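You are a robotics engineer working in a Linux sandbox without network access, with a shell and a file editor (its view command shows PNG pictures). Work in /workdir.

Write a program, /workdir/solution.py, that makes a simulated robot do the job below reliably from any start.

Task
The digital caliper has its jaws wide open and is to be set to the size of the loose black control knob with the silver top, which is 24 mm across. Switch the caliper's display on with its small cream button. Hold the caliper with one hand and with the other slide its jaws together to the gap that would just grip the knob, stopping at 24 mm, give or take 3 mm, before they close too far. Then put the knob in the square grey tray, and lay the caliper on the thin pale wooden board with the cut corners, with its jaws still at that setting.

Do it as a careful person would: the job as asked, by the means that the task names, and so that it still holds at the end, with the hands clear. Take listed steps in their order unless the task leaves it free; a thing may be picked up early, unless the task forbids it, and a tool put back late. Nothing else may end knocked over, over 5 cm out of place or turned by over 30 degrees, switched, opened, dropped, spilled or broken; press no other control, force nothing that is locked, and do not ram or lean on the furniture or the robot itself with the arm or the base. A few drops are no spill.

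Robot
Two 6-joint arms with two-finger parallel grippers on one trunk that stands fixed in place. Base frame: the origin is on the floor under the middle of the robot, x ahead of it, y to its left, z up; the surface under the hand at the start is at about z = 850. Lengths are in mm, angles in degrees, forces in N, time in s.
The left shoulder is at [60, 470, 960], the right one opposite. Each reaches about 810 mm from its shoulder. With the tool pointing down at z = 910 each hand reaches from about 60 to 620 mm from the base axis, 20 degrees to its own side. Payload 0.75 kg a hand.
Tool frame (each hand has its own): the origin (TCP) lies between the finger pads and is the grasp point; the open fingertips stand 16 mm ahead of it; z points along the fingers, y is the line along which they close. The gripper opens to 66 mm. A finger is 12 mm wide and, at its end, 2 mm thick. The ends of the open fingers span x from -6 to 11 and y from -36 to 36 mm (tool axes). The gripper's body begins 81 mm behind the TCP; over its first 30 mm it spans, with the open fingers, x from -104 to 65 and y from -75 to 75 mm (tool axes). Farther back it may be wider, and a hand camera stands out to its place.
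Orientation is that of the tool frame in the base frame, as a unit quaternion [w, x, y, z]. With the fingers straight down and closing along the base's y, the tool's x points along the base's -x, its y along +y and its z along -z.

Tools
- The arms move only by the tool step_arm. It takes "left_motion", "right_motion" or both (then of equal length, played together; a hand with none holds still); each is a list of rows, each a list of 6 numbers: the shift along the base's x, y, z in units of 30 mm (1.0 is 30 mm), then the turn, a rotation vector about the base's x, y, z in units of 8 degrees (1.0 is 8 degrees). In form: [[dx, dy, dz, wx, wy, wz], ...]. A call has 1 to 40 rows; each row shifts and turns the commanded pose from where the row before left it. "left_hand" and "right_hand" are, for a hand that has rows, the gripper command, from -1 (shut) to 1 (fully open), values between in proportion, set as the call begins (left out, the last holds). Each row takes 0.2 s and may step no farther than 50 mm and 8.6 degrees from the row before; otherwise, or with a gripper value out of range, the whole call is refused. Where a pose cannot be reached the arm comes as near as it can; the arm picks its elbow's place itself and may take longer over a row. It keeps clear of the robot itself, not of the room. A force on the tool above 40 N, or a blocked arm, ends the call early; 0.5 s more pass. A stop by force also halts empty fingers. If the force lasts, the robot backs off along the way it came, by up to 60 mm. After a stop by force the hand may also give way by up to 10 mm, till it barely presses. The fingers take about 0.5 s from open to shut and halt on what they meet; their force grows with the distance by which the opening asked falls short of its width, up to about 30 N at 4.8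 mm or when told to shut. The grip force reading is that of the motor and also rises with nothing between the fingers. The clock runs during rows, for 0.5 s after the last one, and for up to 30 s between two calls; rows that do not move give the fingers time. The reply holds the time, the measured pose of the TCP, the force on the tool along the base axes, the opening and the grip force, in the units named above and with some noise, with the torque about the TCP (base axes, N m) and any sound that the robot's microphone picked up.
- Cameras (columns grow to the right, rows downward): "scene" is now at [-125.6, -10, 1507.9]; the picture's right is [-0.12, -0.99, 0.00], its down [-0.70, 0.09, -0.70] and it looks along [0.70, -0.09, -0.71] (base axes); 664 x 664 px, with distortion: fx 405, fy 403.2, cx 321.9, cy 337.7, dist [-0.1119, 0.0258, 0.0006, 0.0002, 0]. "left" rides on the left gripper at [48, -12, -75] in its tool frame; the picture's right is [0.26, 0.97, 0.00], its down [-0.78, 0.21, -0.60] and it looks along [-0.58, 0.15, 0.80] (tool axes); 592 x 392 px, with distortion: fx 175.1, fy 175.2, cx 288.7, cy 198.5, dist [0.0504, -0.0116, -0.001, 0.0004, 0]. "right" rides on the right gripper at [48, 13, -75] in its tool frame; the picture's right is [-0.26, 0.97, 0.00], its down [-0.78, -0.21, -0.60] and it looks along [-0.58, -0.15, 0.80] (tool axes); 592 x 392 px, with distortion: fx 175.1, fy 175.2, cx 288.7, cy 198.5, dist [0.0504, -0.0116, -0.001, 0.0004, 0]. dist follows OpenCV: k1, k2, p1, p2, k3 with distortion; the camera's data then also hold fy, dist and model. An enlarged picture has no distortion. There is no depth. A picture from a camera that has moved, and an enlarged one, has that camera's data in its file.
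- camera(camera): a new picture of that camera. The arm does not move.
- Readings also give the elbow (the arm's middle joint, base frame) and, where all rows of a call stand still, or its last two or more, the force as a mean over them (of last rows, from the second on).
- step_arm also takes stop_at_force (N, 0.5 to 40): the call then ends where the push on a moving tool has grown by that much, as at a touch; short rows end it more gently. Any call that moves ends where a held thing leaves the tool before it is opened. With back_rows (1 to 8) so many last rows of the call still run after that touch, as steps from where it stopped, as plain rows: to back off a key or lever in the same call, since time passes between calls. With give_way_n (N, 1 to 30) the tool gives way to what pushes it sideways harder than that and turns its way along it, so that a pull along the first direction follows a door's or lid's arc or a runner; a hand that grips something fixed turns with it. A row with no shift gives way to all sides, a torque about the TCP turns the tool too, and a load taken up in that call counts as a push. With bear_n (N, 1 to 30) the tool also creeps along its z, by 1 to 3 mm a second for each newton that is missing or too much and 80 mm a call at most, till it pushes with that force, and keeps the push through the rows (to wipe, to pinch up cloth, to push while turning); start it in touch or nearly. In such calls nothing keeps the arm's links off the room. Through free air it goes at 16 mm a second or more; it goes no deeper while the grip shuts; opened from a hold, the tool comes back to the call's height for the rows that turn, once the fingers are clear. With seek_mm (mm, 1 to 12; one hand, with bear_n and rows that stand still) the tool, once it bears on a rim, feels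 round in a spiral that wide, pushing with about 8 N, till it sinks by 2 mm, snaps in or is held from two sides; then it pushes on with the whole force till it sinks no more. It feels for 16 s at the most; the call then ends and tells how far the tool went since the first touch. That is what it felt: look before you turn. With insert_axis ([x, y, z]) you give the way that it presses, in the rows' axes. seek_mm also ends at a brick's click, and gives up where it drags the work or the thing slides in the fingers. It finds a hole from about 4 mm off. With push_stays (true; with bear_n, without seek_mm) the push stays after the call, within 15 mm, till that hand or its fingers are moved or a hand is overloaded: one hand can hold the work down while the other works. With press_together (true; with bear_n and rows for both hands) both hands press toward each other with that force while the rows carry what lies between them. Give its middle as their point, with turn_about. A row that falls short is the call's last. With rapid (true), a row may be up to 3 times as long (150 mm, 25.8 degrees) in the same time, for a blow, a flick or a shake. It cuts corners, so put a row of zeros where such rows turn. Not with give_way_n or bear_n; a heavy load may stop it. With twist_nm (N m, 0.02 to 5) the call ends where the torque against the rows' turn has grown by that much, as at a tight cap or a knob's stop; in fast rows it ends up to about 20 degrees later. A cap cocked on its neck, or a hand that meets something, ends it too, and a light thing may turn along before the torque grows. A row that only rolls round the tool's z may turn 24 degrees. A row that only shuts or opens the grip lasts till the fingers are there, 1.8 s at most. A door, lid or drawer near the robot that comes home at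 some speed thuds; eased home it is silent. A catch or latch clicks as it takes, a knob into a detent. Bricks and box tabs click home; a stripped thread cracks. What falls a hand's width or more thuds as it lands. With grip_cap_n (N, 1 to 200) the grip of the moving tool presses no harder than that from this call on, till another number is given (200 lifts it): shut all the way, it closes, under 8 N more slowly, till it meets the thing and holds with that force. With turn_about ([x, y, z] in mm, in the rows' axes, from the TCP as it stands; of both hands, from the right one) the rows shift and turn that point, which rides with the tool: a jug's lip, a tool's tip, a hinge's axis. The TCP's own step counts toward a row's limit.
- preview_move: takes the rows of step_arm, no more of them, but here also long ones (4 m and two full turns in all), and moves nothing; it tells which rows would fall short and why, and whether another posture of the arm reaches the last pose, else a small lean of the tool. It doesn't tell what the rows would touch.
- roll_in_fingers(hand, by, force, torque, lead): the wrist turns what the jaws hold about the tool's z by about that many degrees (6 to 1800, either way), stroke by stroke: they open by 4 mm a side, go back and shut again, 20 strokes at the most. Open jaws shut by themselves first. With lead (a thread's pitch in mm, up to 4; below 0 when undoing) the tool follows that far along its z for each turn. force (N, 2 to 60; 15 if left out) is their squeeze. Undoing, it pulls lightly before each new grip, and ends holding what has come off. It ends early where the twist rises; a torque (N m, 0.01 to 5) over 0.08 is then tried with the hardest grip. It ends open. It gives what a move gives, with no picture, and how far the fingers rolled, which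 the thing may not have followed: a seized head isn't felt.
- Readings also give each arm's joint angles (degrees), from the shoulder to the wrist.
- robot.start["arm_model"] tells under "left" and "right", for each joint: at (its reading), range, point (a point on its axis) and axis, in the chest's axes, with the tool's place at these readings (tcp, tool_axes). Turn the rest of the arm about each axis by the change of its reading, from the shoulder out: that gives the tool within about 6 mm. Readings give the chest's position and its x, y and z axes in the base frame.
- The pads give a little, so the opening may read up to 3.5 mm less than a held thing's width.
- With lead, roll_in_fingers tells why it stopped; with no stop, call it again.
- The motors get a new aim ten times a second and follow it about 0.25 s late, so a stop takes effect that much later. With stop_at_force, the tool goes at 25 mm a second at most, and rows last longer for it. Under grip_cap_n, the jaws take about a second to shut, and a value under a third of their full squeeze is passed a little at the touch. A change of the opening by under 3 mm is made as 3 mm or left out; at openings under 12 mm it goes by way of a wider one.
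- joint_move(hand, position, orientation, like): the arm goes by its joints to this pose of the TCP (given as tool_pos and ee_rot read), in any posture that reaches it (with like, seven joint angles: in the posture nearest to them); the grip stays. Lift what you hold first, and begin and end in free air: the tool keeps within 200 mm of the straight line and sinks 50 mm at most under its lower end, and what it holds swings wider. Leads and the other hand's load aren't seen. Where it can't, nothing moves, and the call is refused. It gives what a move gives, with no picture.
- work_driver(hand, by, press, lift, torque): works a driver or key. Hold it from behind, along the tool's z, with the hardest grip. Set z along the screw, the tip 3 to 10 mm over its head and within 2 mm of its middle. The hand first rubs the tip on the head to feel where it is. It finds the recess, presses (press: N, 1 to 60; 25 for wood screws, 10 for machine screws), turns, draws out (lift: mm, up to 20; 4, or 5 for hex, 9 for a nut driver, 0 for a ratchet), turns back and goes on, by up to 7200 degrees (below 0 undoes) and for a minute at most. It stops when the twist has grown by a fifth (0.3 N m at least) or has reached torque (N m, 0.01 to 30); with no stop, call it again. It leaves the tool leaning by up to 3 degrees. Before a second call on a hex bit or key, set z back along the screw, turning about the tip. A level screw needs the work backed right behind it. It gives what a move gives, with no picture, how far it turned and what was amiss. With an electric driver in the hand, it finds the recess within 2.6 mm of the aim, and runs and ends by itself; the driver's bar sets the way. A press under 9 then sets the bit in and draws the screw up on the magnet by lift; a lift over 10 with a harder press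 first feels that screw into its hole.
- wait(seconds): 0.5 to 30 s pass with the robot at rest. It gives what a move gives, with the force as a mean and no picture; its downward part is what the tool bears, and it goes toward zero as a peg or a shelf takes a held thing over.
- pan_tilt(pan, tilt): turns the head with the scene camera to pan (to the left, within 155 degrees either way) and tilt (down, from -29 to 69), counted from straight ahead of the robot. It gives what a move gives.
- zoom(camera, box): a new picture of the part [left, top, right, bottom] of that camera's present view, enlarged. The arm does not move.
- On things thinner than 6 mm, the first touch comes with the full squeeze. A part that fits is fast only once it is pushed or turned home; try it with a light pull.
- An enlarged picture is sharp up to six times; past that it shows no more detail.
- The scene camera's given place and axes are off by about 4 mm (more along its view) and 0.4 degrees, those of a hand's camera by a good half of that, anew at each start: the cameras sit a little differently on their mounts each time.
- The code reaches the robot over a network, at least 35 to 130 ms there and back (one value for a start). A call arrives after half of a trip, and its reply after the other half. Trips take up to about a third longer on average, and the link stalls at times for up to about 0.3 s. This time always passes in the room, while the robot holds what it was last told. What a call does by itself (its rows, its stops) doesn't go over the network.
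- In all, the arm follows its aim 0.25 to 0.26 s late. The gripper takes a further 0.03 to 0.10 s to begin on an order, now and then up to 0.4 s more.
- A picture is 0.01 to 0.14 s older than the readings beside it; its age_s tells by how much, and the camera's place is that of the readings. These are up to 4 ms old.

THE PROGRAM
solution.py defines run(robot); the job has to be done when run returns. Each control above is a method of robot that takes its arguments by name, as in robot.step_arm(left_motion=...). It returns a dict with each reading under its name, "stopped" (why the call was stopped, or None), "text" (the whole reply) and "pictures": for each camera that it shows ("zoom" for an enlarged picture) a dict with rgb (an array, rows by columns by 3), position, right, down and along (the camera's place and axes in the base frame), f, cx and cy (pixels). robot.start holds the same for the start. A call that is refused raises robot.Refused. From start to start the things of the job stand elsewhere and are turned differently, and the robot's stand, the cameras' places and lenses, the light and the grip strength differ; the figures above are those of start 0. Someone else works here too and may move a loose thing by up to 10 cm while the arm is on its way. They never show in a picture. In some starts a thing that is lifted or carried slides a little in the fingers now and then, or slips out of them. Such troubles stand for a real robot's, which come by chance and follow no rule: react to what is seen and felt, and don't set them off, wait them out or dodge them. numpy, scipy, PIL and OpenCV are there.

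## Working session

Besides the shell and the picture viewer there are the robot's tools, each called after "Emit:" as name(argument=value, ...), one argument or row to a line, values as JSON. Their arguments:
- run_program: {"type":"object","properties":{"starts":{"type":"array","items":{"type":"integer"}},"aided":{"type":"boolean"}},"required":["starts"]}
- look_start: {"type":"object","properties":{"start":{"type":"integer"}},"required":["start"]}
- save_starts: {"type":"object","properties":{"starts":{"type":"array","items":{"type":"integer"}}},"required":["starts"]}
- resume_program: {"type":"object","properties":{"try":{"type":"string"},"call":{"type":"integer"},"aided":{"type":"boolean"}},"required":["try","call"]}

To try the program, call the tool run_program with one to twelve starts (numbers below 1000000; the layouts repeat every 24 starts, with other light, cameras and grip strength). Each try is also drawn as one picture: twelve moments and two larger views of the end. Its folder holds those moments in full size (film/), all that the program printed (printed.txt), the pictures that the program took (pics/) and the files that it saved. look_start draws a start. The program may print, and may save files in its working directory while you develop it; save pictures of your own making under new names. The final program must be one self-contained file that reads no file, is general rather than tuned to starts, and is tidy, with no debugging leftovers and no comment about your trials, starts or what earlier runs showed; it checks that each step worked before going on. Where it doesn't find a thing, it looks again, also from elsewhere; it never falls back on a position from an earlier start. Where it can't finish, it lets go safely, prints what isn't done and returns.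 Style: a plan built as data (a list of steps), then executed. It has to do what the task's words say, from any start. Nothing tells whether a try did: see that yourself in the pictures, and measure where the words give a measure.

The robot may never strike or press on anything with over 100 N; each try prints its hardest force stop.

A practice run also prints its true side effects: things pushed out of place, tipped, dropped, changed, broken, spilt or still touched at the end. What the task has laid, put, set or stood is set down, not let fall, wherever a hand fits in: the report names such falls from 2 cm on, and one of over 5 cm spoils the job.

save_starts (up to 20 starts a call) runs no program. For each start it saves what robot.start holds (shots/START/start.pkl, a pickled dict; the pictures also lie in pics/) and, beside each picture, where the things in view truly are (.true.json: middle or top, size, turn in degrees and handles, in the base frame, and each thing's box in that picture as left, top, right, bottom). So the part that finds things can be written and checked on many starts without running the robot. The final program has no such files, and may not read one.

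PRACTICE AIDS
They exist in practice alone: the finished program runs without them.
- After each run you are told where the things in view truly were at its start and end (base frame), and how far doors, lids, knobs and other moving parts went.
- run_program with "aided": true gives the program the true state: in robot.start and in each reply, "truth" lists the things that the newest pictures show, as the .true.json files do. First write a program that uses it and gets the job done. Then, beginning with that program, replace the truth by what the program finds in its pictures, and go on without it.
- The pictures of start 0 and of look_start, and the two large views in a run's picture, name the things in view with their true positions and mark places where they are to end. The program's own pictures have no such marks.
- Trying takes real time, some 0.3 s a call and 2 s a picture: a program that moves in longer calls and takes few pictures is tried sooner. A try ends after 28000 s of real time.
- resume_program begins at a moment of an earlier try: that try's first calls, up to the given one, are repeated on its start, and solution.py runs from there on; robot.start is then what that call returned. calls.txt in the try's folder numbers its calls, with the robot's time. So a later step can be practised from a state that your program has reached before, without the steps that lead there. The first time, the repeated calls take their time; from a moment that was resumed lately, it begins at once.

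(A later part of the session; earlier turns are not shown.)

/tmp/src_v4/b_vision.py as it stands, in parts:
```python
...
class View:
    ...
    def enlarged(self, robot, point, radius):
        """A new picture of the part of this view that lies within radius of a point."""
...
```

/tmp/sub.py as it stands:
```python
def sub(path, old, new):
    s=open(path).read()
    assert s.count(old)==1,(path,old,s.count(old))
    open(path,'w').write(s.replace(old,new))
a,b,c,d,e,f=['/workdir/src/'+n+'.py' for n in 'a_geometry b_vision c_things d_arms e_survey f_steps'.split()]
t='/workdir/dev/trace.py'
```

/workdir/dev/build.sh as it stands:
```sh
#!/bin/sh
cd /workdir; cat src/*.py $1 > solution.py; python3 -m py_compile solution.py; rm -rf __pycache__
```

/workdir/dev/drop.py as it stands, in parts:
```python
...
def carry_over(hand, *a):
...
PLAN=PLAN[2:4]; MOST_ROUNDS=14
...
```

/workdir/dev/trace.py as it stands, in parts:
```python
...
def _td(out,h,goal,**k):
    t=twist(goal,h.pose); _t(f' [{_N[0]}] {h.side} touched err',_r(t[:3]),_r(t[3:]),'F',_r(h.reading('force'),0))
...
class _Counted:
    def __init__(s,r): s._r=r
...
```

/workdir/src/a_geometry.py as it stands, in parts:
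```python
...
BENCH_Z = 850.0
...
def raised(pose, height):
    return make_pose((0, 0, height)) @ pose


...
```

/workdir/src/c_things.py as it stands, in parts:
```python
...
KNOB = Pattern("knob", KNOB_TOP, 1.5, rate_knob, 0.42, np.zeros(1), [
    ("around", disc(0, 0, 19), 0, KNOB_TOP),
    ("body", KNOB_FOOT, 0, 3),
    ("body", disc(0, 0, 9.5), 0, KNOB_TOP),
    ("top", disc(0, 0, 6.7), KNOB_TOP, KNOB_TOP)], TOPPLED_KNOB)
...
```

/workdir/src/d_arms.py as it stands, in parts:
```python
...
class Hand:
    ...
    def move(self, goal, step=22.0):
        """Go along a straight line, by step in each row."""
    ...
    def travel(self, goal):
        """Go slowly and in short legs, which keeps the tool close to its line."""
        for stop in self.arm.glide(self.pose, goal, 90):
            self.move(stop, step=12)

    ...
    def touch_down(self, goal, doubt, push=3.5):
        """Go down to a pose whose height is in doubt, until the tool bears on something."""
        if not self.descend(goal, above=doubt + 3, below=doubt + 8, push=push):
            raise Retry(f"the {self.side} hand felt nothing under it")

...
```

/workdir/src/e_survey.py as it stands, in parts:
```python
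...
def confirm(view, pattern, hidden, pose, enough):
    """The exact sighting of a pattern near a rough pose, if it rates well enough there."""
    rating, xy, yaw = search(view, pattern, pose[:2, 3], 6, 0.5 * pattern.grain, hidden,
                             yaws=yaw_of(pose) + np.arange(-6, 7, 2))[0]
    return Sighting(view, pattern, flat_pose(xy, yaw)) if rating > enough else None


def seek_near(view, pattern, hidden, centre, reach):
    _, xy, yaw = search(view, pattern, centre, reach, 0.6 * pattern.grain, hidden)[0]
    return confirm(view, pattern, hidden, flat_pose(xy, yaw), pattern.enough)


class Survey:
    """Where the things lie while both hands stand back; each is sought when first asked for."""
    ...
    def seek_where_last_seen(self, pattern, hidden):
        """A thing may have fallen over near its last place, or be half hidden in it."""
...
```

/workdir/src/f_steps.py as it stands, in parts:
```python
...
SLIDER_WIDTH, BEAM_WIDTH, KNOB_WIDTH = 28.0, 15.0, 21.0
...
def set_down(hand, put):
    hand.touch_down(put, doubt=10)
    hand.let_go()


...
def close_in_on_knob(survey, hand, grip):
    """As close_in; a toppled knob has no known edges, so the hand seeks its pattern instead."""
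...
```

```bash
cd /workdir; cat src/d_arms.py src/e_survey.py
```

```text
# ---------------------------------------------------------------- arms and hands

JOINTS = [0, 1, 3, 4, 5, 6]
ROW_UNITS = np.repeat((30.0, 8.0), 3)
STILL_ROW = [0.0] * 6
SINK_STEP = 1.5
SINKING_FRICTION = 5.0  # N that the joints' friction adds to the force read on the way down
FULL_OPENING = 66.0
FINGER_PAD = np.array([3.8, 0.0, 10.0])
FINGER_EDGES = np.array([(8.7, 0.0, 16.0), (-1.0, 0.0, 16.0)])
JOINT_DOUBT = np.array([1.0, 1.0, 1.5, 3.0, 3.0, 3.0])
SIGHT_DOUBT = np.array([4.0, 4.0, 2.0, 1.0, 1.0, 1.0])


def hand_pose(xy, height, heading, lean, aligned=FINGER_PAD):
    """A hand that points down, with its camera toward heading and leaning that way. The tool
    point aligned stands over xy, and the lowest edge of the fingertips is at height."""
    pose = (make_pose(turn=(0, 0, heading)) @ make_pose(turn=(180, 0, 0))
            @ make_pose(turn=(0, -lean, 0)))
    pose[:3, 3] = np.r_[xy - carried(pose, aligned)[:2],
                        height - carried(pose, FINGER_EDGES)[:, 2].min()]
    return pose


class Arm:
    """The kinematics of one arm."""

    def __init__(self, model, chest):
        self.points = np.array(model["point"])[JOINTS] + chest
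        self.axes = np.array(model["axis"])[JOINTS]
        self.first_angles = np.array(model["at"])[JOINTS]
        self.shoulder = self.points[1]
        self.tool = make_pose(np.add(model["tcp"], chest),
                              Rotation.from_matrix(np.transpose(model["tool_axes"]))
                              .as_rotvec(degrees=True))
        self.low, self.high = np.array(model["range"])[JOINTS].T
        self.low[[2, 4]] = 15, 5  # neither the elbow nor the wrist may come straight

    def forward(self, angles, frame=np.eye(4)):
        """The pose of the tool or of a frame on it, and its twist for a degree of each joint."""
        pose, points, axes = np.eye(4), [], []
        for point, axis, turn in zip(self.points, self.axes, angles - self.first_angles):
            points.append(carried(pose, point))
            axes.append(pose[:3, :3] @ axis)
            pose = pose @ make_pose(point, axis * turn) @ make_pose(-point)
        pose = pose @ self.tool @ frame
        return pose, np.c_[np.radians(np.cross(axes, pose[:3, 3] - points)), axes].T

    def inverse(self, pose, angles):
        """The joint angles for a pose, sought from nearby ones; None if there are none."""
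        for _ in range(12):
            reached, jacobian = self.forward(angles)
            change = np.linalg.lstsq(jacobian, twist(reached, pose), rcond=None)[0]
            angles = angles + np.clip(change, -20, 20)
            if np.abs(change).max() < 0.2:
                return angles
        return None

    def play(self, pose):
        """The lead that overcomes each joint's friction; the shoulder's grows with its load."""
        reach = np.linalg.norm(pose[:2, 3] - self.shoulder[:2])
        return np.array([0.11, 0.55 + reach / 850, 0.35, 0.12, 0.2, 0.15])

    def glide(self, start, goal, step):
        """Poses along a straight line. They turn the way round that the wrist can roll."""
        toward = [bearing(self.shoulder - pose[:3, 3]) for pose in (start, goal)]
        swing = (wrapped(yaw_of(goal) - toward[1]) - wrapped(yaw_of(start) - toward[0])
                 + wrapped(toward[1] - toward[0]))
        tilt = twist(start, make_pose(turn=(0, 0, -swing)) @ goal)[3:]
        count = int(max(distance(start, goal), 3.5 * np.hypot(swing, np.linalg.norm(tilt))) / step)
        poses = []
        for share in np.linspace(0, 1, count + 2)[1:]:
            pose = make_pose(turn=(0, 0, share * swing)) @ make_pose(turn=share * tilt) @ start
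            pose[:3, 3] = (1 - share) * start[:3, 3] + share * goal[:3, 3]
            poses.append(pose)
        return poses

    def route(self, angles, stops, step, margin=0.0):
        """Joint angles along straight lines through stops; None if they near their limits."""
        route = [angles]
        for start, goal in pairwise([self.forward(angles)[0], *stops]):
            for pose in self.glide(start, goal, step):
                angles = self.inverse(pose, angles)
                if angles is None or min(*(angles - self.low), *(self.high - angles)) < margin:
                    return None
                route.append(angles)
        return np.array(route)


class Hand:
    """One arm with its gripper and camera. The joints are soft and have friction, so each is
    aimed ahead of its goal by its play and by a bias that is learnt from the readings. Each
    also stands off from its reading by an offset, which is learnt from the hand's pictures."""

    def __init__(self, robot, readings, side):
        self.robot, self.readings, self.side = robot, readings, side
        self.arm = Arm(readings["arm_model"][side], readings["chest position"])
        self.rest = hand_pose((300, 0.94 * self.arm.shoulder[1]), BENCH_Z + 195, 180, 0)
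        self.lookout = hand_pose((400, 0.3 * self.arm.shoulder[1]), BENCH_Z + 170, 180, -10)
        self.aim = self.read_pose
        self.bias, self.offsets = np.zeros(6), np.zeros(6)
        self.camera_shift = np.zeros(3)
        self.gripped_at = None

    def reading(self, name):
        return self.readings[f"{self.side}_{name}"]

    @property
    def read_pose(self):
        turn = Rotation.from_quat(np.roll(self.reading("ee_rot"), -1))
        return make_pose(self.reading("tool_pos"), turn.as_rotvec(degrees=True))

    @property
    def angles(self):
        angles = np.array(self.reading("joint angles"))[JOINTS]
        exact = self.arm.inverse(self.read_pose, angles)
        return (angles if exact is None else exact) + self.offsets

    @property
    def pose(self):
        return self.arm.forward(self.angles)[0]

    def calibrate(self, seen, known):
        """Learn the offsets from how the hand's camera sees a known pose.
        Gives the correction that this makes to what the camera has seen."""
        angles, before, change = self.angles, self.pose, np.zeros(6)
        for _ in range(3):
            pose, jacobian = self.arm.forward(angles + change, np.linalg.inv(before) @ seen)
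            gain = (jacobian * JOINT_DOUBT ** 2).T
            change = gain @ np.linalg.solve(jacobian @ gain + np.diag(SIGHT_DOUBT ** 2),
                                            twist(pose, known) + jacobian @ change)
        self.offsets += change
        return self.pose @ np.linalg.inv(before)

    def can_reach(self, *stops):
        return self.arm.route(self.angles, stops, step=80, margin=15) is not None

    def halt(self, reason):
        """After a stop the robot aims at the pose that the tool has got to."""
        self.aim, self.bias = self.read_pose, np.zeros(6)
        raise Retry(reason)

    def send(self, rows, **options):
        self.readings.update(self.robot.step_arm(**{f"{self.side}_motion": rows}, **options))
        if self.readings["stopped"]:
            self.halt(self.readings["stopped"])

    def follow(self, aims):
        rows = []
        for start, goal in pairwise([self.aim, *aims]):
            row = twist(start, goal) / ROW_UNITS
            parts = int(max(np.linalg.norm(row[:3]) / 1.5, np.linalg.norm(row[3:]))) + 1
            rows += [(row / parts).tolist()] * parts
        for first in range(0, len(rows), 38):
            self.send(rows[first:first + 38] + [STILL_ROW] * 2)
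        self.aim = aims[-1]

    def nudge(self, shift):
        """Go on a little in the direction of the last move."""
        self.follow([make_pose(shift) @ self.aim])

    def move(self, goal, step=22.0):
        """Go along a straight line, by step in each row."""
        route = self.arm.route(self.angles, [goal], step)
        if route is None:
            raise Retry(f"the {self.side} hand cannot get there")
        ways = np.sign(np.diff(route, axis=0)) * (np.ptp(route, axis=0) > 0.08)
        plays = np.linspace(self.arm.play(self.pose), self.arm.play(goal), len(route))
        aimed = route + self.bias + plays * np.vstack([ways[0], ways])
        self.follow([self.arm.forward(angles - self.offsets)[0] for angles in aimed])
        if distance(self.pose, goal) > 45:
            self.halt(f"the {self.side} hand fell short")
        self.learn_bias(aimed[-1], ways[-1], self.angles - route[0])

    def learn_bias(self, aimed, ways, went):
        """A joint that went its way trails its aim by its whole play, any other by less."""
        lead, play = aimed - self.angles, self.arm.play(self.pose)
        self.bias = np.where(went * ways > 0.2, lead - play * ways,
                             np.clip(self.bias, lead - play, lead + play))

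    def travel(self, goal):
        """Go slowly and in short legs, which keeps the tool close to its line."""
        for stop in self.arm.glide(self.pose, goal, 90):
            self.move(stop, step=12)

    def sink(self, goal):
        """Aim a little lower, and sideways toward the upright line through a goal."""
        self.nudge((*0.7 * twist(self.pose, goal)[:2], -SINK_STEP))

    def descend(self, goal, above, below, push):
        """Go down from above a pose to below it, in small steps that don't swing about the way.
        Ends early, and says so, if the tool bears on something with that push."""
        self.move(raised(goal, min(self.pose[2, 3] - goal[2, 3] - 4, above)), step=6)
        friction = max(self.reading("force")[2], SINKING_FRICTION)
        for _ in range(40):
            height = self.pose[2, 3]
            if height < goal[2, 3] - below + SINK_STEP / 2:
                break
            self.sink(goal)
            if self.reading("force")[2] > friction + push and height - self.pose[2, 3] < 1:
                return True
        return False

    def come_down(self, goal):
        self.descend(goal, above=6, below=0, push=5)
        if self.pose[2, 3] > goal[2, 3] + 4:
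            raise Retry(f"something is in the {self.side} hand's way")

    def touch_down(self, goal, doubt, push=3.5):
        """Go down to a pose whose height is in doubt, until the tool bears on something."""
        if not self.descend(goal, above=doubt + 3, below=doubt + 8, push=push):
            raise Retry(f"the {self.side} hand felt nothing under it")

    def ease_off(self):
        """Stay in place without pressing."""
        self.follow([self.arm.forward(self.angles + self.bias - self.offsets)[0]])

    def open_to(self, width):
        self.send([STILL_ROW], **{f"{self.side}_hand": 2 * width / FULL_OPENING - 1})

    def grip(self, width):
        self.open_to(0)
        self.gripped_at = self.pose
        if not 0.55 * width < self.reading("width") < width + 5:
            raise Retry(f"the {self.side} hand missed its grip")

    def let_go(self):
        self.open_to(min(max(self.reading("width"), 20) + 18, FULL_OPENING))
        self.gripped_at = None
        self.move(raised(self.pose, 35), step=8)

    def put_back(self):
        """Let go of what the hand has gripped; if it is in the air, where it was taken."""
        origin = self.gripped_at
        if self.reading("width") > 8 and self.pose[2, 3] > origin[2, 3] + 12:
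            self.gripped_at = self.pose
            self.travel(raised(origin, self.pose[2, 3] - origin[2, 3]))
            self.touch_down(origin, doubt=8)
        self.let_go()

    def stand_back(self):
        if distance(self.pose, self.rest) > 45:
            if self.pose[2, 3] < BENCH_Z + 80:
                self.move(raised(self.pose, 50))
            self.move(self.rest, step=30)
        if self.reading("width") < FULL_OPENING - 3:
            self.open_to(FULL_OPENING)

    def look(self):
        """A picture, with the camera's place set right by where it shows the fingers."""
        picture = self.robot.camera(camera=self.side)["pictures"][self.side]
        pose, from_reading = self.pose, np.linalg.inv(self.read_pose)
        if self.reading("width") > FULL_OPENING - 3:
            model = finger_model(self.reading("width"))
            fingers = fit_edges(View(picture, self.side, pose @ from_reading), model, Fit(pose),
                                FINGER_EDGES[0], (3, 0.1, 0.01), (14, 10, 6, 4, 2))
            if fingers.matched >= model.enough:
                self.camera_shift = carried(np.linalg.inv(fingers.pose), pose[:3, 3])
        return View(picture, self.side, pose @ make_pose(self.camera_shift) @ from_reading)


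# ---------------------------------------------------------------- finding the things

SEARCH_WINDOWS = [np.array((430.0, y)) for y in (-330, -30, 270)]
SEARCH_REACH = (270, 150)


@dataclass
class Sighting:
    view: View
    pattern: Pattern
    pose: np.ndarray


def confirm(view, pattern, hidden, pose, enough):
    """The exact sighting of a pattern near a rough pose, if it rates well enough there."""
    rating, xy, yaw = search(view, pattern, pose[:2, 3], 6, 0.5 * pattern.grain, hidden,
                             yaws=yaw_of(pose) + np.arange(-6, 7, 2))[0]
    return Sighting(view, pattern, flat_pose(xy, yaw)) if rating > enough else None


def seek_near(view, pattern, hidden, centre, reach):
    _, xy, yaw = search(view, pattern, centre, reach, 0.6 * pattern.grain, hidden)[0]
    return confirm(view, pattern, hidden, flat_pose(xy, yaw), pattern.enough)


class Survey:
    """Where the things lie while both hands stand back; each is sought when first asked for."""

    def __init__(self, robot, hands, last_seen):
        self.robot, self.hands, self.last_seen = robot, hands, last_seen
        self.overview = View(robot.camera(camera="scene")["pictures"]["scene"], "scene")

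    def seek_in(self, view, pattern, hidden):
        """Search the bench in a view, and enlarge the likeliest places one by one."""
        places = [place for centre in SEARCH_WINDOWS for place in
                  search(view, pattern, centre, SEARCH_REACH, pattern.grain, hidden, count=2)]
        for _, xy, _ in sorted(places, key=lambda place: -place[0])[:4]:
            close = view.enlarged(self.robot, np.r_[xy, BENCH_Z], 190)
            if found := seek_near(close, pattern, hidden, xy, 25):
                return found
        return None

    def seek_where_last_seen(self, pattern, hidden):
        """A thing may have fallen over near its last place, or be half hidden in it."""
        pose = self.last_seen.get(pattern.name)
        if pose is None:
            return None
        close = self.overview.enlarged(self.robot, pose[:3, 3], 220)
        return (pattern.toppled and seek_near(close, pattern.toppled, hidden, pose[:2, 3], 180)
                or confirm(close, pattern, hidden, pose, pattern.enough / 3))

    def seek_with_hands(self, pattern, hidden):
        for hand in self.hands:
            hand.move(hand.lookout)
            found = self.seek_in(hand.look(), pattern, hidden)
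            hand.stand_back()
            if found:
                return found
        return None

    def find(self, pattern, hidden=()):
        found = (self.seek_in(self.overview, pattern, hidden)
                 or self.seek_where_last_seen(pattern, hidden)
                 or self.seek_with_hands(pattern, hidden))
        if found is None:
            raise Retry(f"the {pattern.name} is nowhere to be seen")
        self.last_seen[pattern.name] = found.pose
        return found

    @cached_property
    def slider_sighting(self):
        return self.find(SLIDER)

    @cached_property
    def caliper_fit(self):
        view, slider = self.slider_sighting.view, Fit(self.slider_sighting.pose)
        fit = fit_edges(view, CALIPER_MODEL, slider.with_gap(45), (75, 0, 5),
                        (4, 2, 0.01), (8, 5, 3, 2))
        fit = fit_edges(view, CALIPER_MODEL, gauge(view, fit, np.arange(0, 150, 0.5)),
                        CALIPER_MIDDLE, (4, 2, 2), (4, 3, 2))
        if not CALIPER_MODEL.shows_in(fit):
            raise Retry("the caliper's outline is unclear")
        return fit

    @property
    def caliper(self):
        return replace(self.caliper_fit, pose=levelled(self.caliper_fit.pose))

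    @cached_property
    def knob_sighting(self):
        return self.find(KNOB, caliper_solids(self.caliper_fit))

    @property
    def knob(self):
        return self.knob_sighting.pose

    @cached_property
    def tray(self):
        return self.find(TRAY).pose

    @cached_property
    def board(self):
        return self.find(BOARD, caliper_solids(self.caliper_fit)).pose

    def display_is_on(self):
        return display_contrast(self.slider_sighting.view, self.caliper_fit) > 0.25

    def jaws_are_set(self):
        return -1.9 < self.caliper.gap - TARGET_GAP < 2.6

    def knob_is_upright(self):
        return self.knob_sighting.pattern is KNOB

    def knob_is_in_tray(self):
        return depth_inside(TRAY_RIM, self.tray, self.knob[:3, 3]) > 8

    def caliper_is_on_board(self):
        points = carried(self.caliper.pose, [CALIPER_MIDDLE, CALIPER_BALANCE])
        return (min(depth_inside(BOARD_OUTLINE, self.board, point) for point in points) > 15
                and np.linalg.norm(points[0, :2] - self.board[:2, 3]) < 32)
```

```bash
cd /workdir; cat src/f_steps.py; cat dev/drop.py dev/trace.py
```

```text
# ---------------------------------------------------------------- taking and carrying

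HIGH, HOVER = 90.0, 45.0
CARRY_HEIGHT = 38.0
SLIDER_WIDTH, BEAM_WIDTH, KNOB_WIDTH = 28.0, 15.0, 21.0
OPENING_MARGIN = 22.0
KNOB_OPENING = KNOB_WIDTH + OPENING_MARGIN


def sight(view, model, guess, pivot, reach):
    """The best fit of a model in a hand's picture. The hand may truly point elsewhere than it
    reads, so fits are begun from guesses swung about the camera, some reach pixels apart."""
    fits = []
    for steps in product(range(-3, 4), repeat=2):
        if np.hypot(*steps) < 3.7:
            swing = make_pose(view.eye, reach / 4 * (steps @ view.axes[:2])) @ make_pose(-view.eye)
            fits.append(fit_edges(view, model, replace(guess, pose=swing @ guess.pose), pivot,
                                  (reach / 2, reach / 5, 0.5), reach * 0.63 ** np.arange(5)))
    fits = sorted(fits, key=lambda fit: -fit.matched)[:6]
    if model.is_round:
        for fit in fits:
            fit.pose[:3, :3] = guess.pose[:3, :3]
    for _ in range(2):
        fits = [track(view, model, fit, pivot) for fit in fits]
    best = max(fits, key=lambda fit: fit.matched)
    if not model.shows_in(best):
        raise Retry(f"the {model.name} is not where it was")
    return best


def track(view, model, guess, pivot):
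    """The fit of a model from a close guess."""
    return fit_edges(view, model, guess, pivot, (6, 0.1 if model.is_round else 3, 0.5),
                     (10, 7, 5, 3, 2))


def close_in(hand, model, thing, grip, opening):
    """Bring a hand to just over its grip on a thing. Gives the thing as that hand sees it."""
    pivot, known = grip[:3, 3] + (thing.gap, 0, 0), thing.place(grip)
    hand.move(raised(known, HIGH))
    hand.move(raised(known, HOVER), step=12)
    thing = sight(hand.look(), model, thing, pivot, reach=16 if model.is_round else 32)
    if np.linalg.norm(twist(known, thing.place(grip))[:2]) > 45:
        raise Retry(f"the {model.name} has been moved")
    thing.pose = hand.calibrate(thing.place(grip), known) @ thing.pose
    hand.open_to(opening)
    for height in (19, 15, 12):
        hand.move(raised(thing.place(grip), height), step=8)
        thing = sight(hand.look(), model, thing, pivot, reach=10)
        if np.linalg.norm(twist(hand.pose, thing.place(grip))[:2]) < 3.5:
            return thing
    raise Retry(f"the {hand.side} hand doesn't come to rest over its grip")


def can_take(hand, pose, *further):
    """Whether a hand can go down to a pose, on through further ones, and back to its rest."""
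    return hand.can_reach(raised(pose, HIGH), pose, *further, hand.rest)


def toward_shoulder(hand, pose):
    """The heading, in a thing's frame, at which a hand's camera faces its own shoulder."""
    return bearing(hand.arm.shoulder - pose[:3, 3]) - yaw_of(pose)


def nearest_first(hands, pose):
    return sorted(hands, key=lambda hand: np.linalg.norm(hand.arm.shoulder - pose[:3, 3]))


def room(points, obstacles):
    """The least distance from points to the outlines of things, each with its pose."""
    return min(-depth_inside(outline, pose, point)
               for outline, pose in obstacles for point in points)


def plan_carry(thing, grips, goals):
    """The first goal to which a hand can carry a thing, with the first grip that allows it."""
    grips = [(hand, grip) for hand, grip in grips if can_take(hand, thing.place(grip))]
    for goal in goals:
        for hand, grip in grips:
            pick, put = thing.place(grip), replace(thing, pose=goal).place(grip)
            if can_take(hand, pick, raised(pick, CARRY_HEIGHT), raised(put, CARRY_HEIGHT), put):
                return hand, grip, goal
    return None


def carry_over(hand, thing, grip, width, goal):
    """Pick a thing up and bring it over a goal. Gives the hand's pose for setting it down."""
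    hand.come_down(thing.place(grip))
    hand.grip(width)
    put = goal @ np.linalg.inv(levelled(thing.pose)) @ hand.pose
    put[2, 3] = (goal @ grip)[2, 3]
    hand.move(raised(hand.pose, CARRY_HEIGHT), step=10)
    hand.travel(raised(put, BENCH_Z + CARRY_HEIGHT - goal[2, 3]))
    return put


def set_down(hand, put):
    hand.touch_down(put, doubt=10)
    hand.let_go()


def carry_caliper(survey, goals):
    """Carry the caliper by its slider to the first of the goals in reach, if there is one."""
    grips = [(hand, hand_pose((37, 0), 3.0, heading, lean))
             for lean, hand, heading in product((30, 20, 10, 35), survey.hands, (180, 0))]
    plan = plan_carry(survey.caliper, grips, goals)
    if plan:
        hand, grip, goal = plan
        caliper = close_in(hand, CALIPER_MODEL, survey.caliper, grip, SLIDER_WIDTH + OPENING_MARGIN)
        set_down(hand, carry_over(hand, caliper, grip, SLIDER_WIDTH, goal))
    return bool(plan)


def free_places(outline, middle, yaws, obstacles):
    """Poses for a thing on the bare bench in front of the robot, clear of obstacles."""
    border = np.vstack([np.linspace(*ends, 8) for ends in pairwise([*outline, outline[0]])])
    poses = [flat_pose((x, y), yaw) @ make_pose(-middle)
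             for yaw, x, y in product(yaws, (340, 310, 380, 420, 280), (10, -25, 45, 80, 160, 220))]
    return [pose for pose in poses if room(carried(pose, at_height(border, 0)), obstacles) > 25]


def lay_caliper_ready(survey):
    """Move the caliper to where both hands can work on it."""
    obstacles = [(TRAY_RIM, survey.tray), (BOARD_OUTLINE, survey.board), (KNOB_FOOT, survey.knob)]
    goals = (pose for pose in free_places(CALIPER_OUTLINE, CALIPER_MIDDLE, (-90, 90), obstacles)
             if plan_sliding(survey.hands, replace(survey.caliper, pose=pose)))
    if not carry_caliper(survey, goals):
        raise Retry("no hand can bring the caliper within reach")


# ---------------------------------------------------------------- the steps

def switch_display_on(survey):
    """Press the cream button with the shut fingertips."""
    caliper = survey.caliper
    for lean, hand in product((25, 35, 10), nearest_first(survey.hands, caliper.pose)):
        press = hand_pose(CREAM_BUTTON[:2], CREAM_BUTTON[2], toward_shoulder(hand, caliper.pose),
                          lean, aligned=(7.5, 0, 16))
        if can_take(hand, caliper.place(press)):
            caliper = close_in(hand, CALIPER_MODEL, caliper, press, opening=0)
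            hand.touch_down(caliper.place(press), doubt=4, push=5)
            hand.move(raised(hand.pose, 35), step=8)
            return
    lay_caliper_ready(survey)


def plan_sliding(hands, caliper):
    """Which hand can hold the tail and which can work the slider, with their grips.
    The two lean away from each other to make room for their cameras' mounts."""
    hold = hand_pose((203 - caliper.gap, 0), 0, 0, 35)
    slide = hand_pose((34, 0), 3.5, 180, 35)
    end = replace(caliper, gap=TARGET_GAP).place(slide)
    for holder, mover in (hands, hands[::-1]):
        if can_take(holder, caliper.place(hold)) and can_take(mover, caliper.place(slide), end):
            return holder, hold, mover, slide
    return None


def slide_to_size(hand, caliper):
    """Move the gripped slider by one long stroke and then short ones, gauging after each."""
    along = levelled(caliper.pose)[:3, 0]
    for _ in range(16):
        excess, start = caliper.gap - TARGET_GAP, hand.pose
        if -1.1 < excess < 1.2:
            return
        if excess > 10:
            hand.move(make_pose((6 - excess) * along) @ start, step=3)
        else:
            hand.nudge(np.clip(-0.8 * excess, -2.5, 2.5) * along)
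        caliper = replace(caliper, pose=hand.pose @ np.linalg.inv(start) @ caliper.pose)
        caliper = caliper.with_gap(caliper.gap + twist(start, hand.pose)[:3] @ along)
        view = hand.look()
        caliper = track(view, CALIPER_MODEL, caliper, (caliper.gap + 30, 0, 5))
        if caliper.support < 0.5:
            raise Retry("the slider doesn't follow the hand")
        caliper = gauge(view, caliper, caliper.gap + np.linspace(-5, 5, 51))


def set_jaws(survey):
    """Hold the beam by its tail with one hand, and work the slider with the other."""
    plan = plan_sliding(survey.hands, survey.caliper)
    if plan is None:
        lay_caliper_ready(survey)
        return
    holder, hold, mover, slide = plan
    caliper = close_in(holder, CALIPER_MODEL, survey.caliper, hold, BEAM_WIDTH + OPENING_MARGIN)
    holder.touch_down(caliper.place(hold), doubt=4)
    holder.ease_off()
    holder.grip(BEAM_WIDTH)
    caliper = close_in(mover, CALIPER_MODEL, survey.caliper, slide, SLIDER_WIDTH + OPENING_MARGIN)
    mover.come_down(caliper.place(slide))
    mover.grip(SLIDER_WIDTH)
    slide_to_size(mover, caliper)
    mover.let_go()
    mover.stand_back()
    holder.let_go()


def finger_corners(pose, opening):
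    """The outer corners of the open fingers, up to a little over the height of the tray."""
    return carried(pose, [(x, side * (opening / 2 + 2 + 0.4 * up), 16 - up)
                          for up, side in product((0, 15, 30), (1, -1))
                          for x in (-1 - 0.2 * up, 8.7 + 0.2 * up)])


def finger_room(survey, knob, grip):
    """How far the open fingers stay from the tray's walls and the caliper, at a grip on a knob."""
    corners = finger_corners(knob @ grip, KNOB_OPENING)
    if depth_inside(TRAY_RIM, survey.tray, knob[:3, 3]) > 0:
        return min(depth_inside(TRAY_RIM, survey.tray, corner) for corner in corners) - TRAY_WALL
    return room(corners, [(TRAY_RIM, survey.tray), (CALIPER_OUTLINE, survey.caliper.pose)])


def knob_grips(survey):
    """Grips on the knob, first those that leave the fingers enough room."""
    grips = [(hand, hand_pose((0, 0), 4.5, toward_shoulder(hand, survey.knob) + turn, lean))
             for hand, turn, lean in product(nearest_first(survey.hands, survey.tray),
                                             sorted(range(-90, 91, 15), key=abs), (30, 20, 8))]
    return sorted(grips, key=lambda option: -min(10, finger_room(survey, survey.knob, option[1])))


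def close_in_on_knob(survey, hand, grip):
    """As close_in; a toppled knob has no known edges, so the hand seeks its pattern instead."""
    if survey.knob_is_upright():
        return close_in(hand, KNOB_MODEL, Fit(survey.knob), grip, KNOB_OPENING)
    hand.move(raised(survey.knob @ grip, HIGH))
    hand.move(raised(survey.knob @ grip, HOVER), step=12)
    rating, xy, _ = search(hand.look(), TOPPLED_KNOB, survey.knob[:2, 3], 24, 0.75)[0]
    if rating < TOPPLED_KNOB.enough / 2:
        raise Retry("the knob is not where it was")
    knob = Fit(flat_pose(xy, yaw_of(survey.knob)))
    hand.open_to(KNOB_OPENING)
    hand.move(raised(knob.place(grip), 19), step=8)
    return knob


def bring_knob_nearer(survey):
    """Move the knob to the bare bench in front of the robot, where the hands have room for it."""
    obstacles = [(TRAY_RIM, survey.tray), (BOARD_OUTLINE, survey.board),
                 (CALIPER_OUTLINE, survey.caliper.pose)]
    goals = free_places(disc(0, 0, 45), np.zeros(3), [0], obstacles)
    plan = plan_carry(Fit(survey.knob), knob_grips(survey), goals)
    if plan is None:
        raise Retry("no hand can bring the knob within reach")
    hand, grip, goal = plan
    set_down(hand, carry_over(hand, close_in_on_knob(survey, hand, grip), grip, KNOB_WIDTH, goal))


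def stand_knob_up(survey):
    """Tip a toppled knob by leaning the hand over with it: from its top it comes on to its flank,
    and from there on to its foot. Gripped by its two ends it would only roll, so it is turned."""
    for hand in nearest_first(survey.hands, survey.knob):
        heading = toward_shoulder(hand, survey.knob)
        take, tipped, turned = (hand_pose((0, 0), 3.0, heading + turn, lean)
                                for turn, lean in ((90, -28), (90, 40), (0, 10)))
        if (not survey.knob_is_in_tray()
                and min(finger_room(survey, survey.knob, grip) for grip in (take, tipped)) > 20
                and can_take(hand, *(survey.knob @ grip for grip in (take, tipped, turned)))):
            knob = close_in_on_knob(survey, hand, take)
            hand.come_down(knob.place(take))
            hand.grip(KNOB_WIDTH)
            put = knob.place(tipped if hand.reading("width") > KNOB_TOP + 3 else turned)
            hand.move(raised(hand.pose, 22), step=8)
            hand.travel(raised(put, 22))
            set_down(hand, put)
            return
    bring_knob_nearer(survey)


def shift_into_tray(view, goal):
    """The least shift from a goal to a place where the tray hides the wood all around."""
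    around = at_height(np.vstack([disc(0, 0, radius, 48) for radius in (25, 35, 45)]),
                       TRAY_TOP - TRAY_FLOOR)
    for shift in sorted(product(range(-18, 19, 3), range(-18, 19, 3), [0]), key=np.linalg.norm):
        if view.sample("wood", view.project([carried(goal, around) + shift])).sum() < 1:
            return shift
    raise Retry("the tray is not where it was")


def put_knob_in_tray(survey):
    goals = [flat_pose(survey.tray[:2, 3], turn, TRAY_FLOOR) for turn in (0, 30, -30, 60, -60)]
    plan = plan_carry(Fit(survey.knob), knob_grips(survey), goals)
    if plan is None:
        bring_knob_nearer(survey)
        return
    hand, grip, goal = plan
    put = carry_over(hand, close_in_on_knob(survey, hand, grip), grip, KNOB_WIDTH, goal)
    set_down(hand, make_pose(shift_into_tray(hand.look(), goal)) @ put)


def poses_on_board(survey):
    """Poses for the caliper on the board, the best first: lengthwise, in the middle, with little
    turning, clear of the arms' bases, and not sticking out toward the things behind the board."""
    far_edge = carried(survey.board, at_height(BOARD_OUTLINE, 0))[:, 0].max()
    bases = [(disc(0, 0, 110), make_pose(hand.arm.shoulder)) for hand in survey.hands]
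    rated = []
    for turn, shift in product(range(0, 360, 15), (0, 12, 22)):
        pose = (survey.board @ make_pose((0, 0, BOARD_TOP), (0, 0, turn))
                @ make_pose((shift, -3, 0) - CALIPER_MIDDLE))
        outline = carried(pose, at_height(CALIPER_OUTLINE, 0))
        flaws = (wrapped(2 * turn) / 45, (shift - 12) / 12,
                 wrapped(yaw_of(pose) - yaw_of(survey.caliper.pose)) / 60,
                 max(outline[:, 0].max() - far_edge - 6, 0) / 4, min(room(outline, bases), 0) / 5)
        rated.append((np.linalg.norm(flaws), pose))
    return [pose for _, pose in sorted(rated, key=lambda entry: entry[0])[:20]]


def lay_caliper_on_board(survey):
    if not carry_caliper(survey, poses_on_board(survey)):
        lay_caliper_ready(survey)


# ---------------------------------------------------------------- the plan

MOST_ROUNDS = 26


@dataclass(frozen=True)
class Step:
    task: str
    act: Callable
    is_done: Callable
    most_tries: int = MOST_ROUNDS


PLAN = [
    Step("switch the caliper's display on", switch_display_on, Survey.display_is_on),
    Step("slide the jaws to the knob's size", set_jaws, Survey.jaws_are_set),
    Step("stand the knob up if it has toppled", stand_knob_up, Survey.knob_is_upright, 8),
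    Step("put the knob in the tray", put_knob_in_tray, Survey.knob_is_in_tray),
    Step("lay the caliper on the board", lay_caliper_on_board, Survey.caliper_is_on_board),
]


def clear_hands(hands):
    """Set down what the hands hold, and take them out of the way."""
    for hand in hands:
        if hand.gripped_at is not None:
            hand.put_back()
    for hand in hands:
        hand.stand_back()


def run(robot):
    """In each round, look at the bench anew and do the first step that doesn't hold yet.
    The last rounds begin nothing new, so that the hands end empty and clear."""
    readings = dict(robot.start)
    hands = [Hand(robot, readings, side) for side in ("left", "right")]
    robot.pan_tilt(pan=0, tilt=48)
    not_done, tries, last_seen = PLAN, Counter(), {}
    for rounds_left in reversed(range(MOST_ROUNDS)):
        try:
            clear_hands(hands)
            survey = Survey(robot, hands, last_seen)
            to_do = dropwhile(lambda step: tries[step] >= step.most_tries or step.is_done(survey),
                              PLAN)
            step = next(to_do, None)
            if step is None or rounds_left < 2:
                not_done = [step for step in PLAN if not step.is_done(survey)]
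                break
            not_done = [step, *to_do]
            print(f"Next: {step.task}.")
            tries[step] += 1
            step.act(survey)
        except (Retry, robot.Refused) as trouble:
            print(f"Beginning again: {trouble}.")
    if not_done:
        print(f"Not done: {'; '.join(step.task for step in not_done)}.")
    else:
        print("The job is done.")
# ---- development: drop the knob once, tilted
_dropped=[]
_co=carry_over
def carry_over(hand, *a):
    put=_co(hand,*a)
    if a[-2]!=KNOB_WIDTH or _dropped: return put
    _dropped.append(1)
    mode=int(hand.robot.start['left_tool_pos'][0]*10)%4
    back=hand.gripped_at[:3,3]-hand.pose[:3,3]; back[2]=0
    share=(0,0.5,1.0,0.0)[mode]
    if mode==1: share=53/np.linalg.norm(back)
    _bi.print('drop mode',mode)
    before=hand.pose
    g=make_pose(back*share)@hand.pose
    if mode!=1:
        for turn in ((0,65,0),(60,0,0),(-60,0,0),(0,-35,0))[mode//3:]:
            if hand.arm.route(hand.angles,[raised(g,10)@make_pose(turn=turn)],80,15) is not None: g=raised(g,10)@make_pose(turn=turn); break
    hand.move(g,step=10)
    hand.open_to(40)
    hand.move(raised(before,20),step=10)
    hand.gripped_at=None
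    raise Retry('dropped on purpose')
PLAN=PLAN[2:4]; MOST_ROUNDS=14
_se2=search
def search(view,p,centre,reach,step,*a,**k):
    o=_se2(view,p,centre,reach,step,*a,**k)
    if np.ndim(reach)==0 and reach==24: _t('    hand rating',round(o[0][0],2),_r(o[0][1]-centre))
    return o

# ---- development tracing
import functools as _ft, pickle as _pk, time as _tm, builtins as _bi
_LOG=[]; _N=[0]; _F=open('trace.txt','w')
def _t(*a): _bi.print(*a,file=_F,flush=True)
def print(*a):
    _t(*a)
    if not a[0].startswith('Next'): _bi.print(f'[{_N[0]}]',*a)
def _r(a,n=1): return np.round(np.asarray(a,float),n).tolist()
def _wrap(cls,name,after):
    f=getattr(cls,name) if not isinstance(cls,dict) else cls[name]
    @_ft.wraps(f)
    def g(*a,**k):
        try: out=f(*a,**k)
        except Retry as e:
            _t('   !',name,e); raise
        after(out,*a,**k); return out
    if isinstance(cls,dict): cls[name]=g
    else: setattr(cls,name,g)
def _mv(out,h,goal,**k):
    t=twist(goal,h.pose); _t(f' [{_N[0]}] {h.side}','move',_r(goal[:3,3],0),'hd',round(yaw_of(goal)),'err',_r(t[:3]),_r(t[3:]),'F',_r(h.reading('force'),0),'w',h.reading('width'))
_wrap(Hand,'move',_mv)
_wrap(Hand,'sink',lambda o,h,g: _t(f' [{_N[0]}]   sink',_r(twist(g,h.pose)[:3]),'F',_r(h.reading('force'),0),h.reading('width')))
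_wrap(globals(),'gauge',lambda o,v,c,g: _t('    gauge',round(c.gap,1),'->',round(o.gap,1)))
_wrap(globals(),'shift_into_tray',lambda o,v,g: _t('    tray shift',o))
_lb=Hand.learn_bias
def _learn(h,aimed,ways,went):
    a=h.angles; old=h.bias.copy(); _lb(h,aimed,ways,went)
    _LOG.append(('lead',_N[0],h.side,a,aimed-a,went,old,h.bias.copy(),ways,h.pose,h.reading('width'),h.gripped_at is not None))
Hand.learn_bias=_learn
def _td(out,h,goal,**k):
    t=twist(goal,h.pose); _t(f' [{_N[0]}] {h.side} touched err',_r(t[:3]),_r(t[3:]),'F',_r(h.reading('force'),0))
_wrap(Hand,'touch_down',_td)
_wrap(Hand,'ease_off',lambda o,h: _t('   eased',_r(h.pose[:3,3]),_r(h.reading('force'),0)))
_wrap(Hand,'open_to',lambda o,h,w: _t(f' [{_N[0]}] {h.side} open_to',round(w),'->',h.reading('width'),h.reading('grasp_force'),_r(h.pose[:3,3]),_r(h.reading('force'),0)))
_wrap(Hand,'look',lambda o,h: (_t(f' [{_N[0]}] {h.side} look shift',_r(h.camera_shift)),_LOG.append(('look',_N[0],h.side,h.pose,h.reading('width'),o.correction))))
_si0=sight
def sight(view,model,guess,pivot,*a,**k):
    try: fit=_si0(view,model,guess,pivot,*a,**k)
    except Retry:
        _LOG.append(('sight',_N[0],model.name,guess.pose,guess.gap,None,None,pivot)); raise
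    _t('    sight',model.name,'moved',_r(carried(fit.pose,pivot)-carried(guess.pose,pivot)),'tilt',_r(twist(levelled(fit.pose),fit.pose)[3:5]),'yaw',round(yaw_of(fit.pose),1),'z',round(carried(fit.pose,pivot*np.array([1,1,0]))[2]-BENCH_Z,1),'gap',round(fit.gap,1),fit.matched,round(fit.support,2))
    _LOG.append(('sight',_N[0],model.name,guess.pose,guess.gap,fit.pose,fit.gap,pivot))
    return fit
_wrap(Hand,'calibrate',lambda o,h,s,k: _t('    offsets',_r(h.offsets),'left',_r(twist(k,o@s))))
_wrap(Survey,'find',lambda o,s,p,*a: _t(f' [{_N[0]}] found',p.name,_r(o.pose[:2,3]),round(yaw_of(o.pose)),o.view.camera,'toppled' if o.pattern is TOPPLED_KNOB else ''))
def _se(o,view,p,centre,reach,*a,**k):
    if np.ndim(reach)==0 and reach<10: _t('    rating',p.name,round(o[0][0],2),_r(o[0][1],0))
_wrap(globals(),'search',_se)
_wrap(globals(),'display_contrast',lambda o,v,c: _t('    display',round(float(o),2),'gap',round(c.gap,2),'support',round(c.support,2),'z',round(carried(c.pose,CALIPER_MIDDLE)[2]-BENCH_Z,1),'tilt',_r(twist(levelled(c.pose),c.pose)[3:5])))
class _Counted:
    def __init__(s,r): s._r=r
    def __getattr__(s,n):
        v=getattr(s._r,n)
        if n in('start','Refused'): return v
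        def f(**k):
            _N[0]+=1
            out=v(**k)
            if out.get('stopped'): _t('   stopped:',out['text'][:400].replace('\n',' | '))
            return out
        return f
_run=run
def run(robot):
    t0=_tm.time()
    try: _run(_Counted(robot))
    finally:
        _pk.dump(_LOG,open('log.pkl','wb')); _bi.print('calls',_N[0],'real',round(_tm.time()-t0))
```

```bash
cd /workdir; cp -r src /tmp/src_v5; cat > /tmp/ed.py <<'EOF'
exec(open('/tmp/sub.py').read())
sub(e,'''SEARCH_REACH = (270, 150)
''','''SEARCH_REACH = (270, 150)
ROLLING_REACH = 180.0
NEAREST_ON_BENCH = 230.0
''')
sub(e,'''    def __init__(self, robot, hands, last_seen):
        self.robot, self.hands, self.last_seen = robot, hands, last_seen
''','''    def __init__(self, robot, hands, trails):
        self.robot, self.hands, self.trails = robot, hands, trails
''')
sub(e,'''    """Where the things lie while both hands stand back; each is sought when first asked for."""
''','''    """Where the things lie while both hands stand back; each is sought when first asked for.
    A thing's trail holds the pose in which it was last seen, and where it was carried from there."""
''')
sub(e,'''    def seek_where_last_seen(self, pattern, hidden):
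        """A thing may have fallen over near its last place, or be half hidden in it."""
        pose = self.last_seen.get(pattern.name)
        if pose is None:
            return None
        close = self.overview.enlarged(self.robot, pose[:3, 3], 220)
        return (pattern.toppled and seek_near(close, pattern.toppled, hidden, pose[:2, 3], 180)
                or confirm(close, pattern, hidden, pose, pattern.enough / 3))
''','''    def seek_on_trail(self, pattern, hidden):
        """A thing may have fallen over near its trail, or be half hidden on it."""
        for pose in self.trails.get(pattern.name, ()):
            xy = np.array([max(pose[0, 3], NEAREST_ON_BENCH + ROLLING_REACH), pose[1, 3]])
            close = self.overview.enlarged(self.robot, np.r_[xy, BENCH_Z], ROLLING_REACH + 40)
            found = (pattern.toppled and seek_near(close, pattern.toppled, hidden, xy, ROLLING_REACH)
                     or confirm(close, pattern, hidden, pose, pattern.enough / 3))
            if found:
                return found
        return None
''')
sub(e,'self.seek_where_last_seen(pattern, hidden)','self.seek_on_trail(pattern, hidden)')
sub(e,'self.last_seen[pattern.name] = found.pose','self.trails[pattern.name] = [found.pose]')
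sub(f,'''def set_down(hand, put):
    hand.touch_down(put, doubt=10)
''','''def set_down(hand, put, doubt=10):
    hand.touch_down(put, doubt)
''')
sub(f,'''            hand.move(raised(hand.pose, 22), step=8)
            hand.travel(raised(put, 22))
            set_down(hand, put)
''','''            hand.move(raised(hand.pose, 26), step=8)
            hand.travel(raised(put, 26))
            set_down(hand, put, doubt=14)
''')
sub(f,'''def bring_knob_nearer(survey):
''','''def carry_knob_over(survey, hand, grip, goal):
    knob = close_in_on_knob(survey, hand, grip)
    survey.trails[KNOB.name].append(goal)
    return carry_over(hand, knob, grip, KNOB_WIDTH, goal)


def bring_knob_nearer(survey):
''')
sub(f,'''    set_down(hand, carry_over(hand, close_in_on_knob(survey, hand, grip), grip, KNOB_WIDTH, goal))
''','''    set_down(hand, carry_knob_over(survey, hand, grip, goal))
''')
sub(f,'''    put = carry_over(hand, close_in_on_knob(survey, hand, grip), grip, KNOB_WIDTH, goal)
''','''    put = carry_knob_over(survey, hand, grip, goal)
''')
sub(f,'not_done, tries, last_seen = PLAN, Counter(), {}','not_done, tries, trails = PLAN, Counter(), {}')
sub(f,'Survey(robot, hands, last_seen)','Survey(robot, hands, trails)')
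sub(t,'def _td(out,h,goal,**k):','def _td(out,h,goal,*a,**k):')
EOF
python3 /tmp/ed.py; grep -n last_seen -r src dev/*.py; awk 'length>100{print FILENAME": "FNR}' src/*.py; dev/build.sh "dev/trace.py dev/drop.py"; cat dev/sum.sh; ls runs | tail -3
```

```text
src/e_survey.py: 32
src/e_survey.py: 53
#!/bin/sh
# summary of traces of a run number
for d in /workdir/runs/$1_start*; do echo "== $(basename $d): gaps $(grep -o 'display [0-9.]* gap [-0-9.]*' $d/trace.txt | awk '{printf "%s ",$4}') | gauge $(grep -o 'gauge.*' $d/trace.txt | awk '$4<40 && $2!=45 {printf "%s ",$4}') | touch $(grep -o 'touched err \[[^]]*\]' $d/trace.txt | sed 's/touched err //; s/, /,/g' | tr '\n' ' ')"; done
024_start34
024_start5
024_start8
```

```bash
cd /workdir; cat > /tmp/ed.py <<'EOF'
exec(open('/tmp/sub.py').read())
sub(e,'''    A thing's trail holds the pose in which it was last seen, and where it was carried from there."""
''','''    A thing's trail holds the pose in which it was last seen, and any that it was bound for."""
''')
sub(e,'''            found = (pattern.toppled and seek_near(close, pattern.toppled, hidden, xy, ROLLING_REACH)
                     or confirm(close, pattern, hidden, pose, pattern.enough / 3))
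            if found:
                return found
''','''            found = pattern.toppled and seek_near(close, pattern.toppled, hidden, xy, ROLLING_REACH)
            if found := found or confirm(close, pattern, hidden, pose, pattern.enough / 3):
                return found
''')
EOF
python3 /tmp/ed.py; awk 'length>100{print FILENAME": "FNR}' src/*.py; dev/build.sh "dev/trace.py dev/drop.py"
```

```text
(no output)
```

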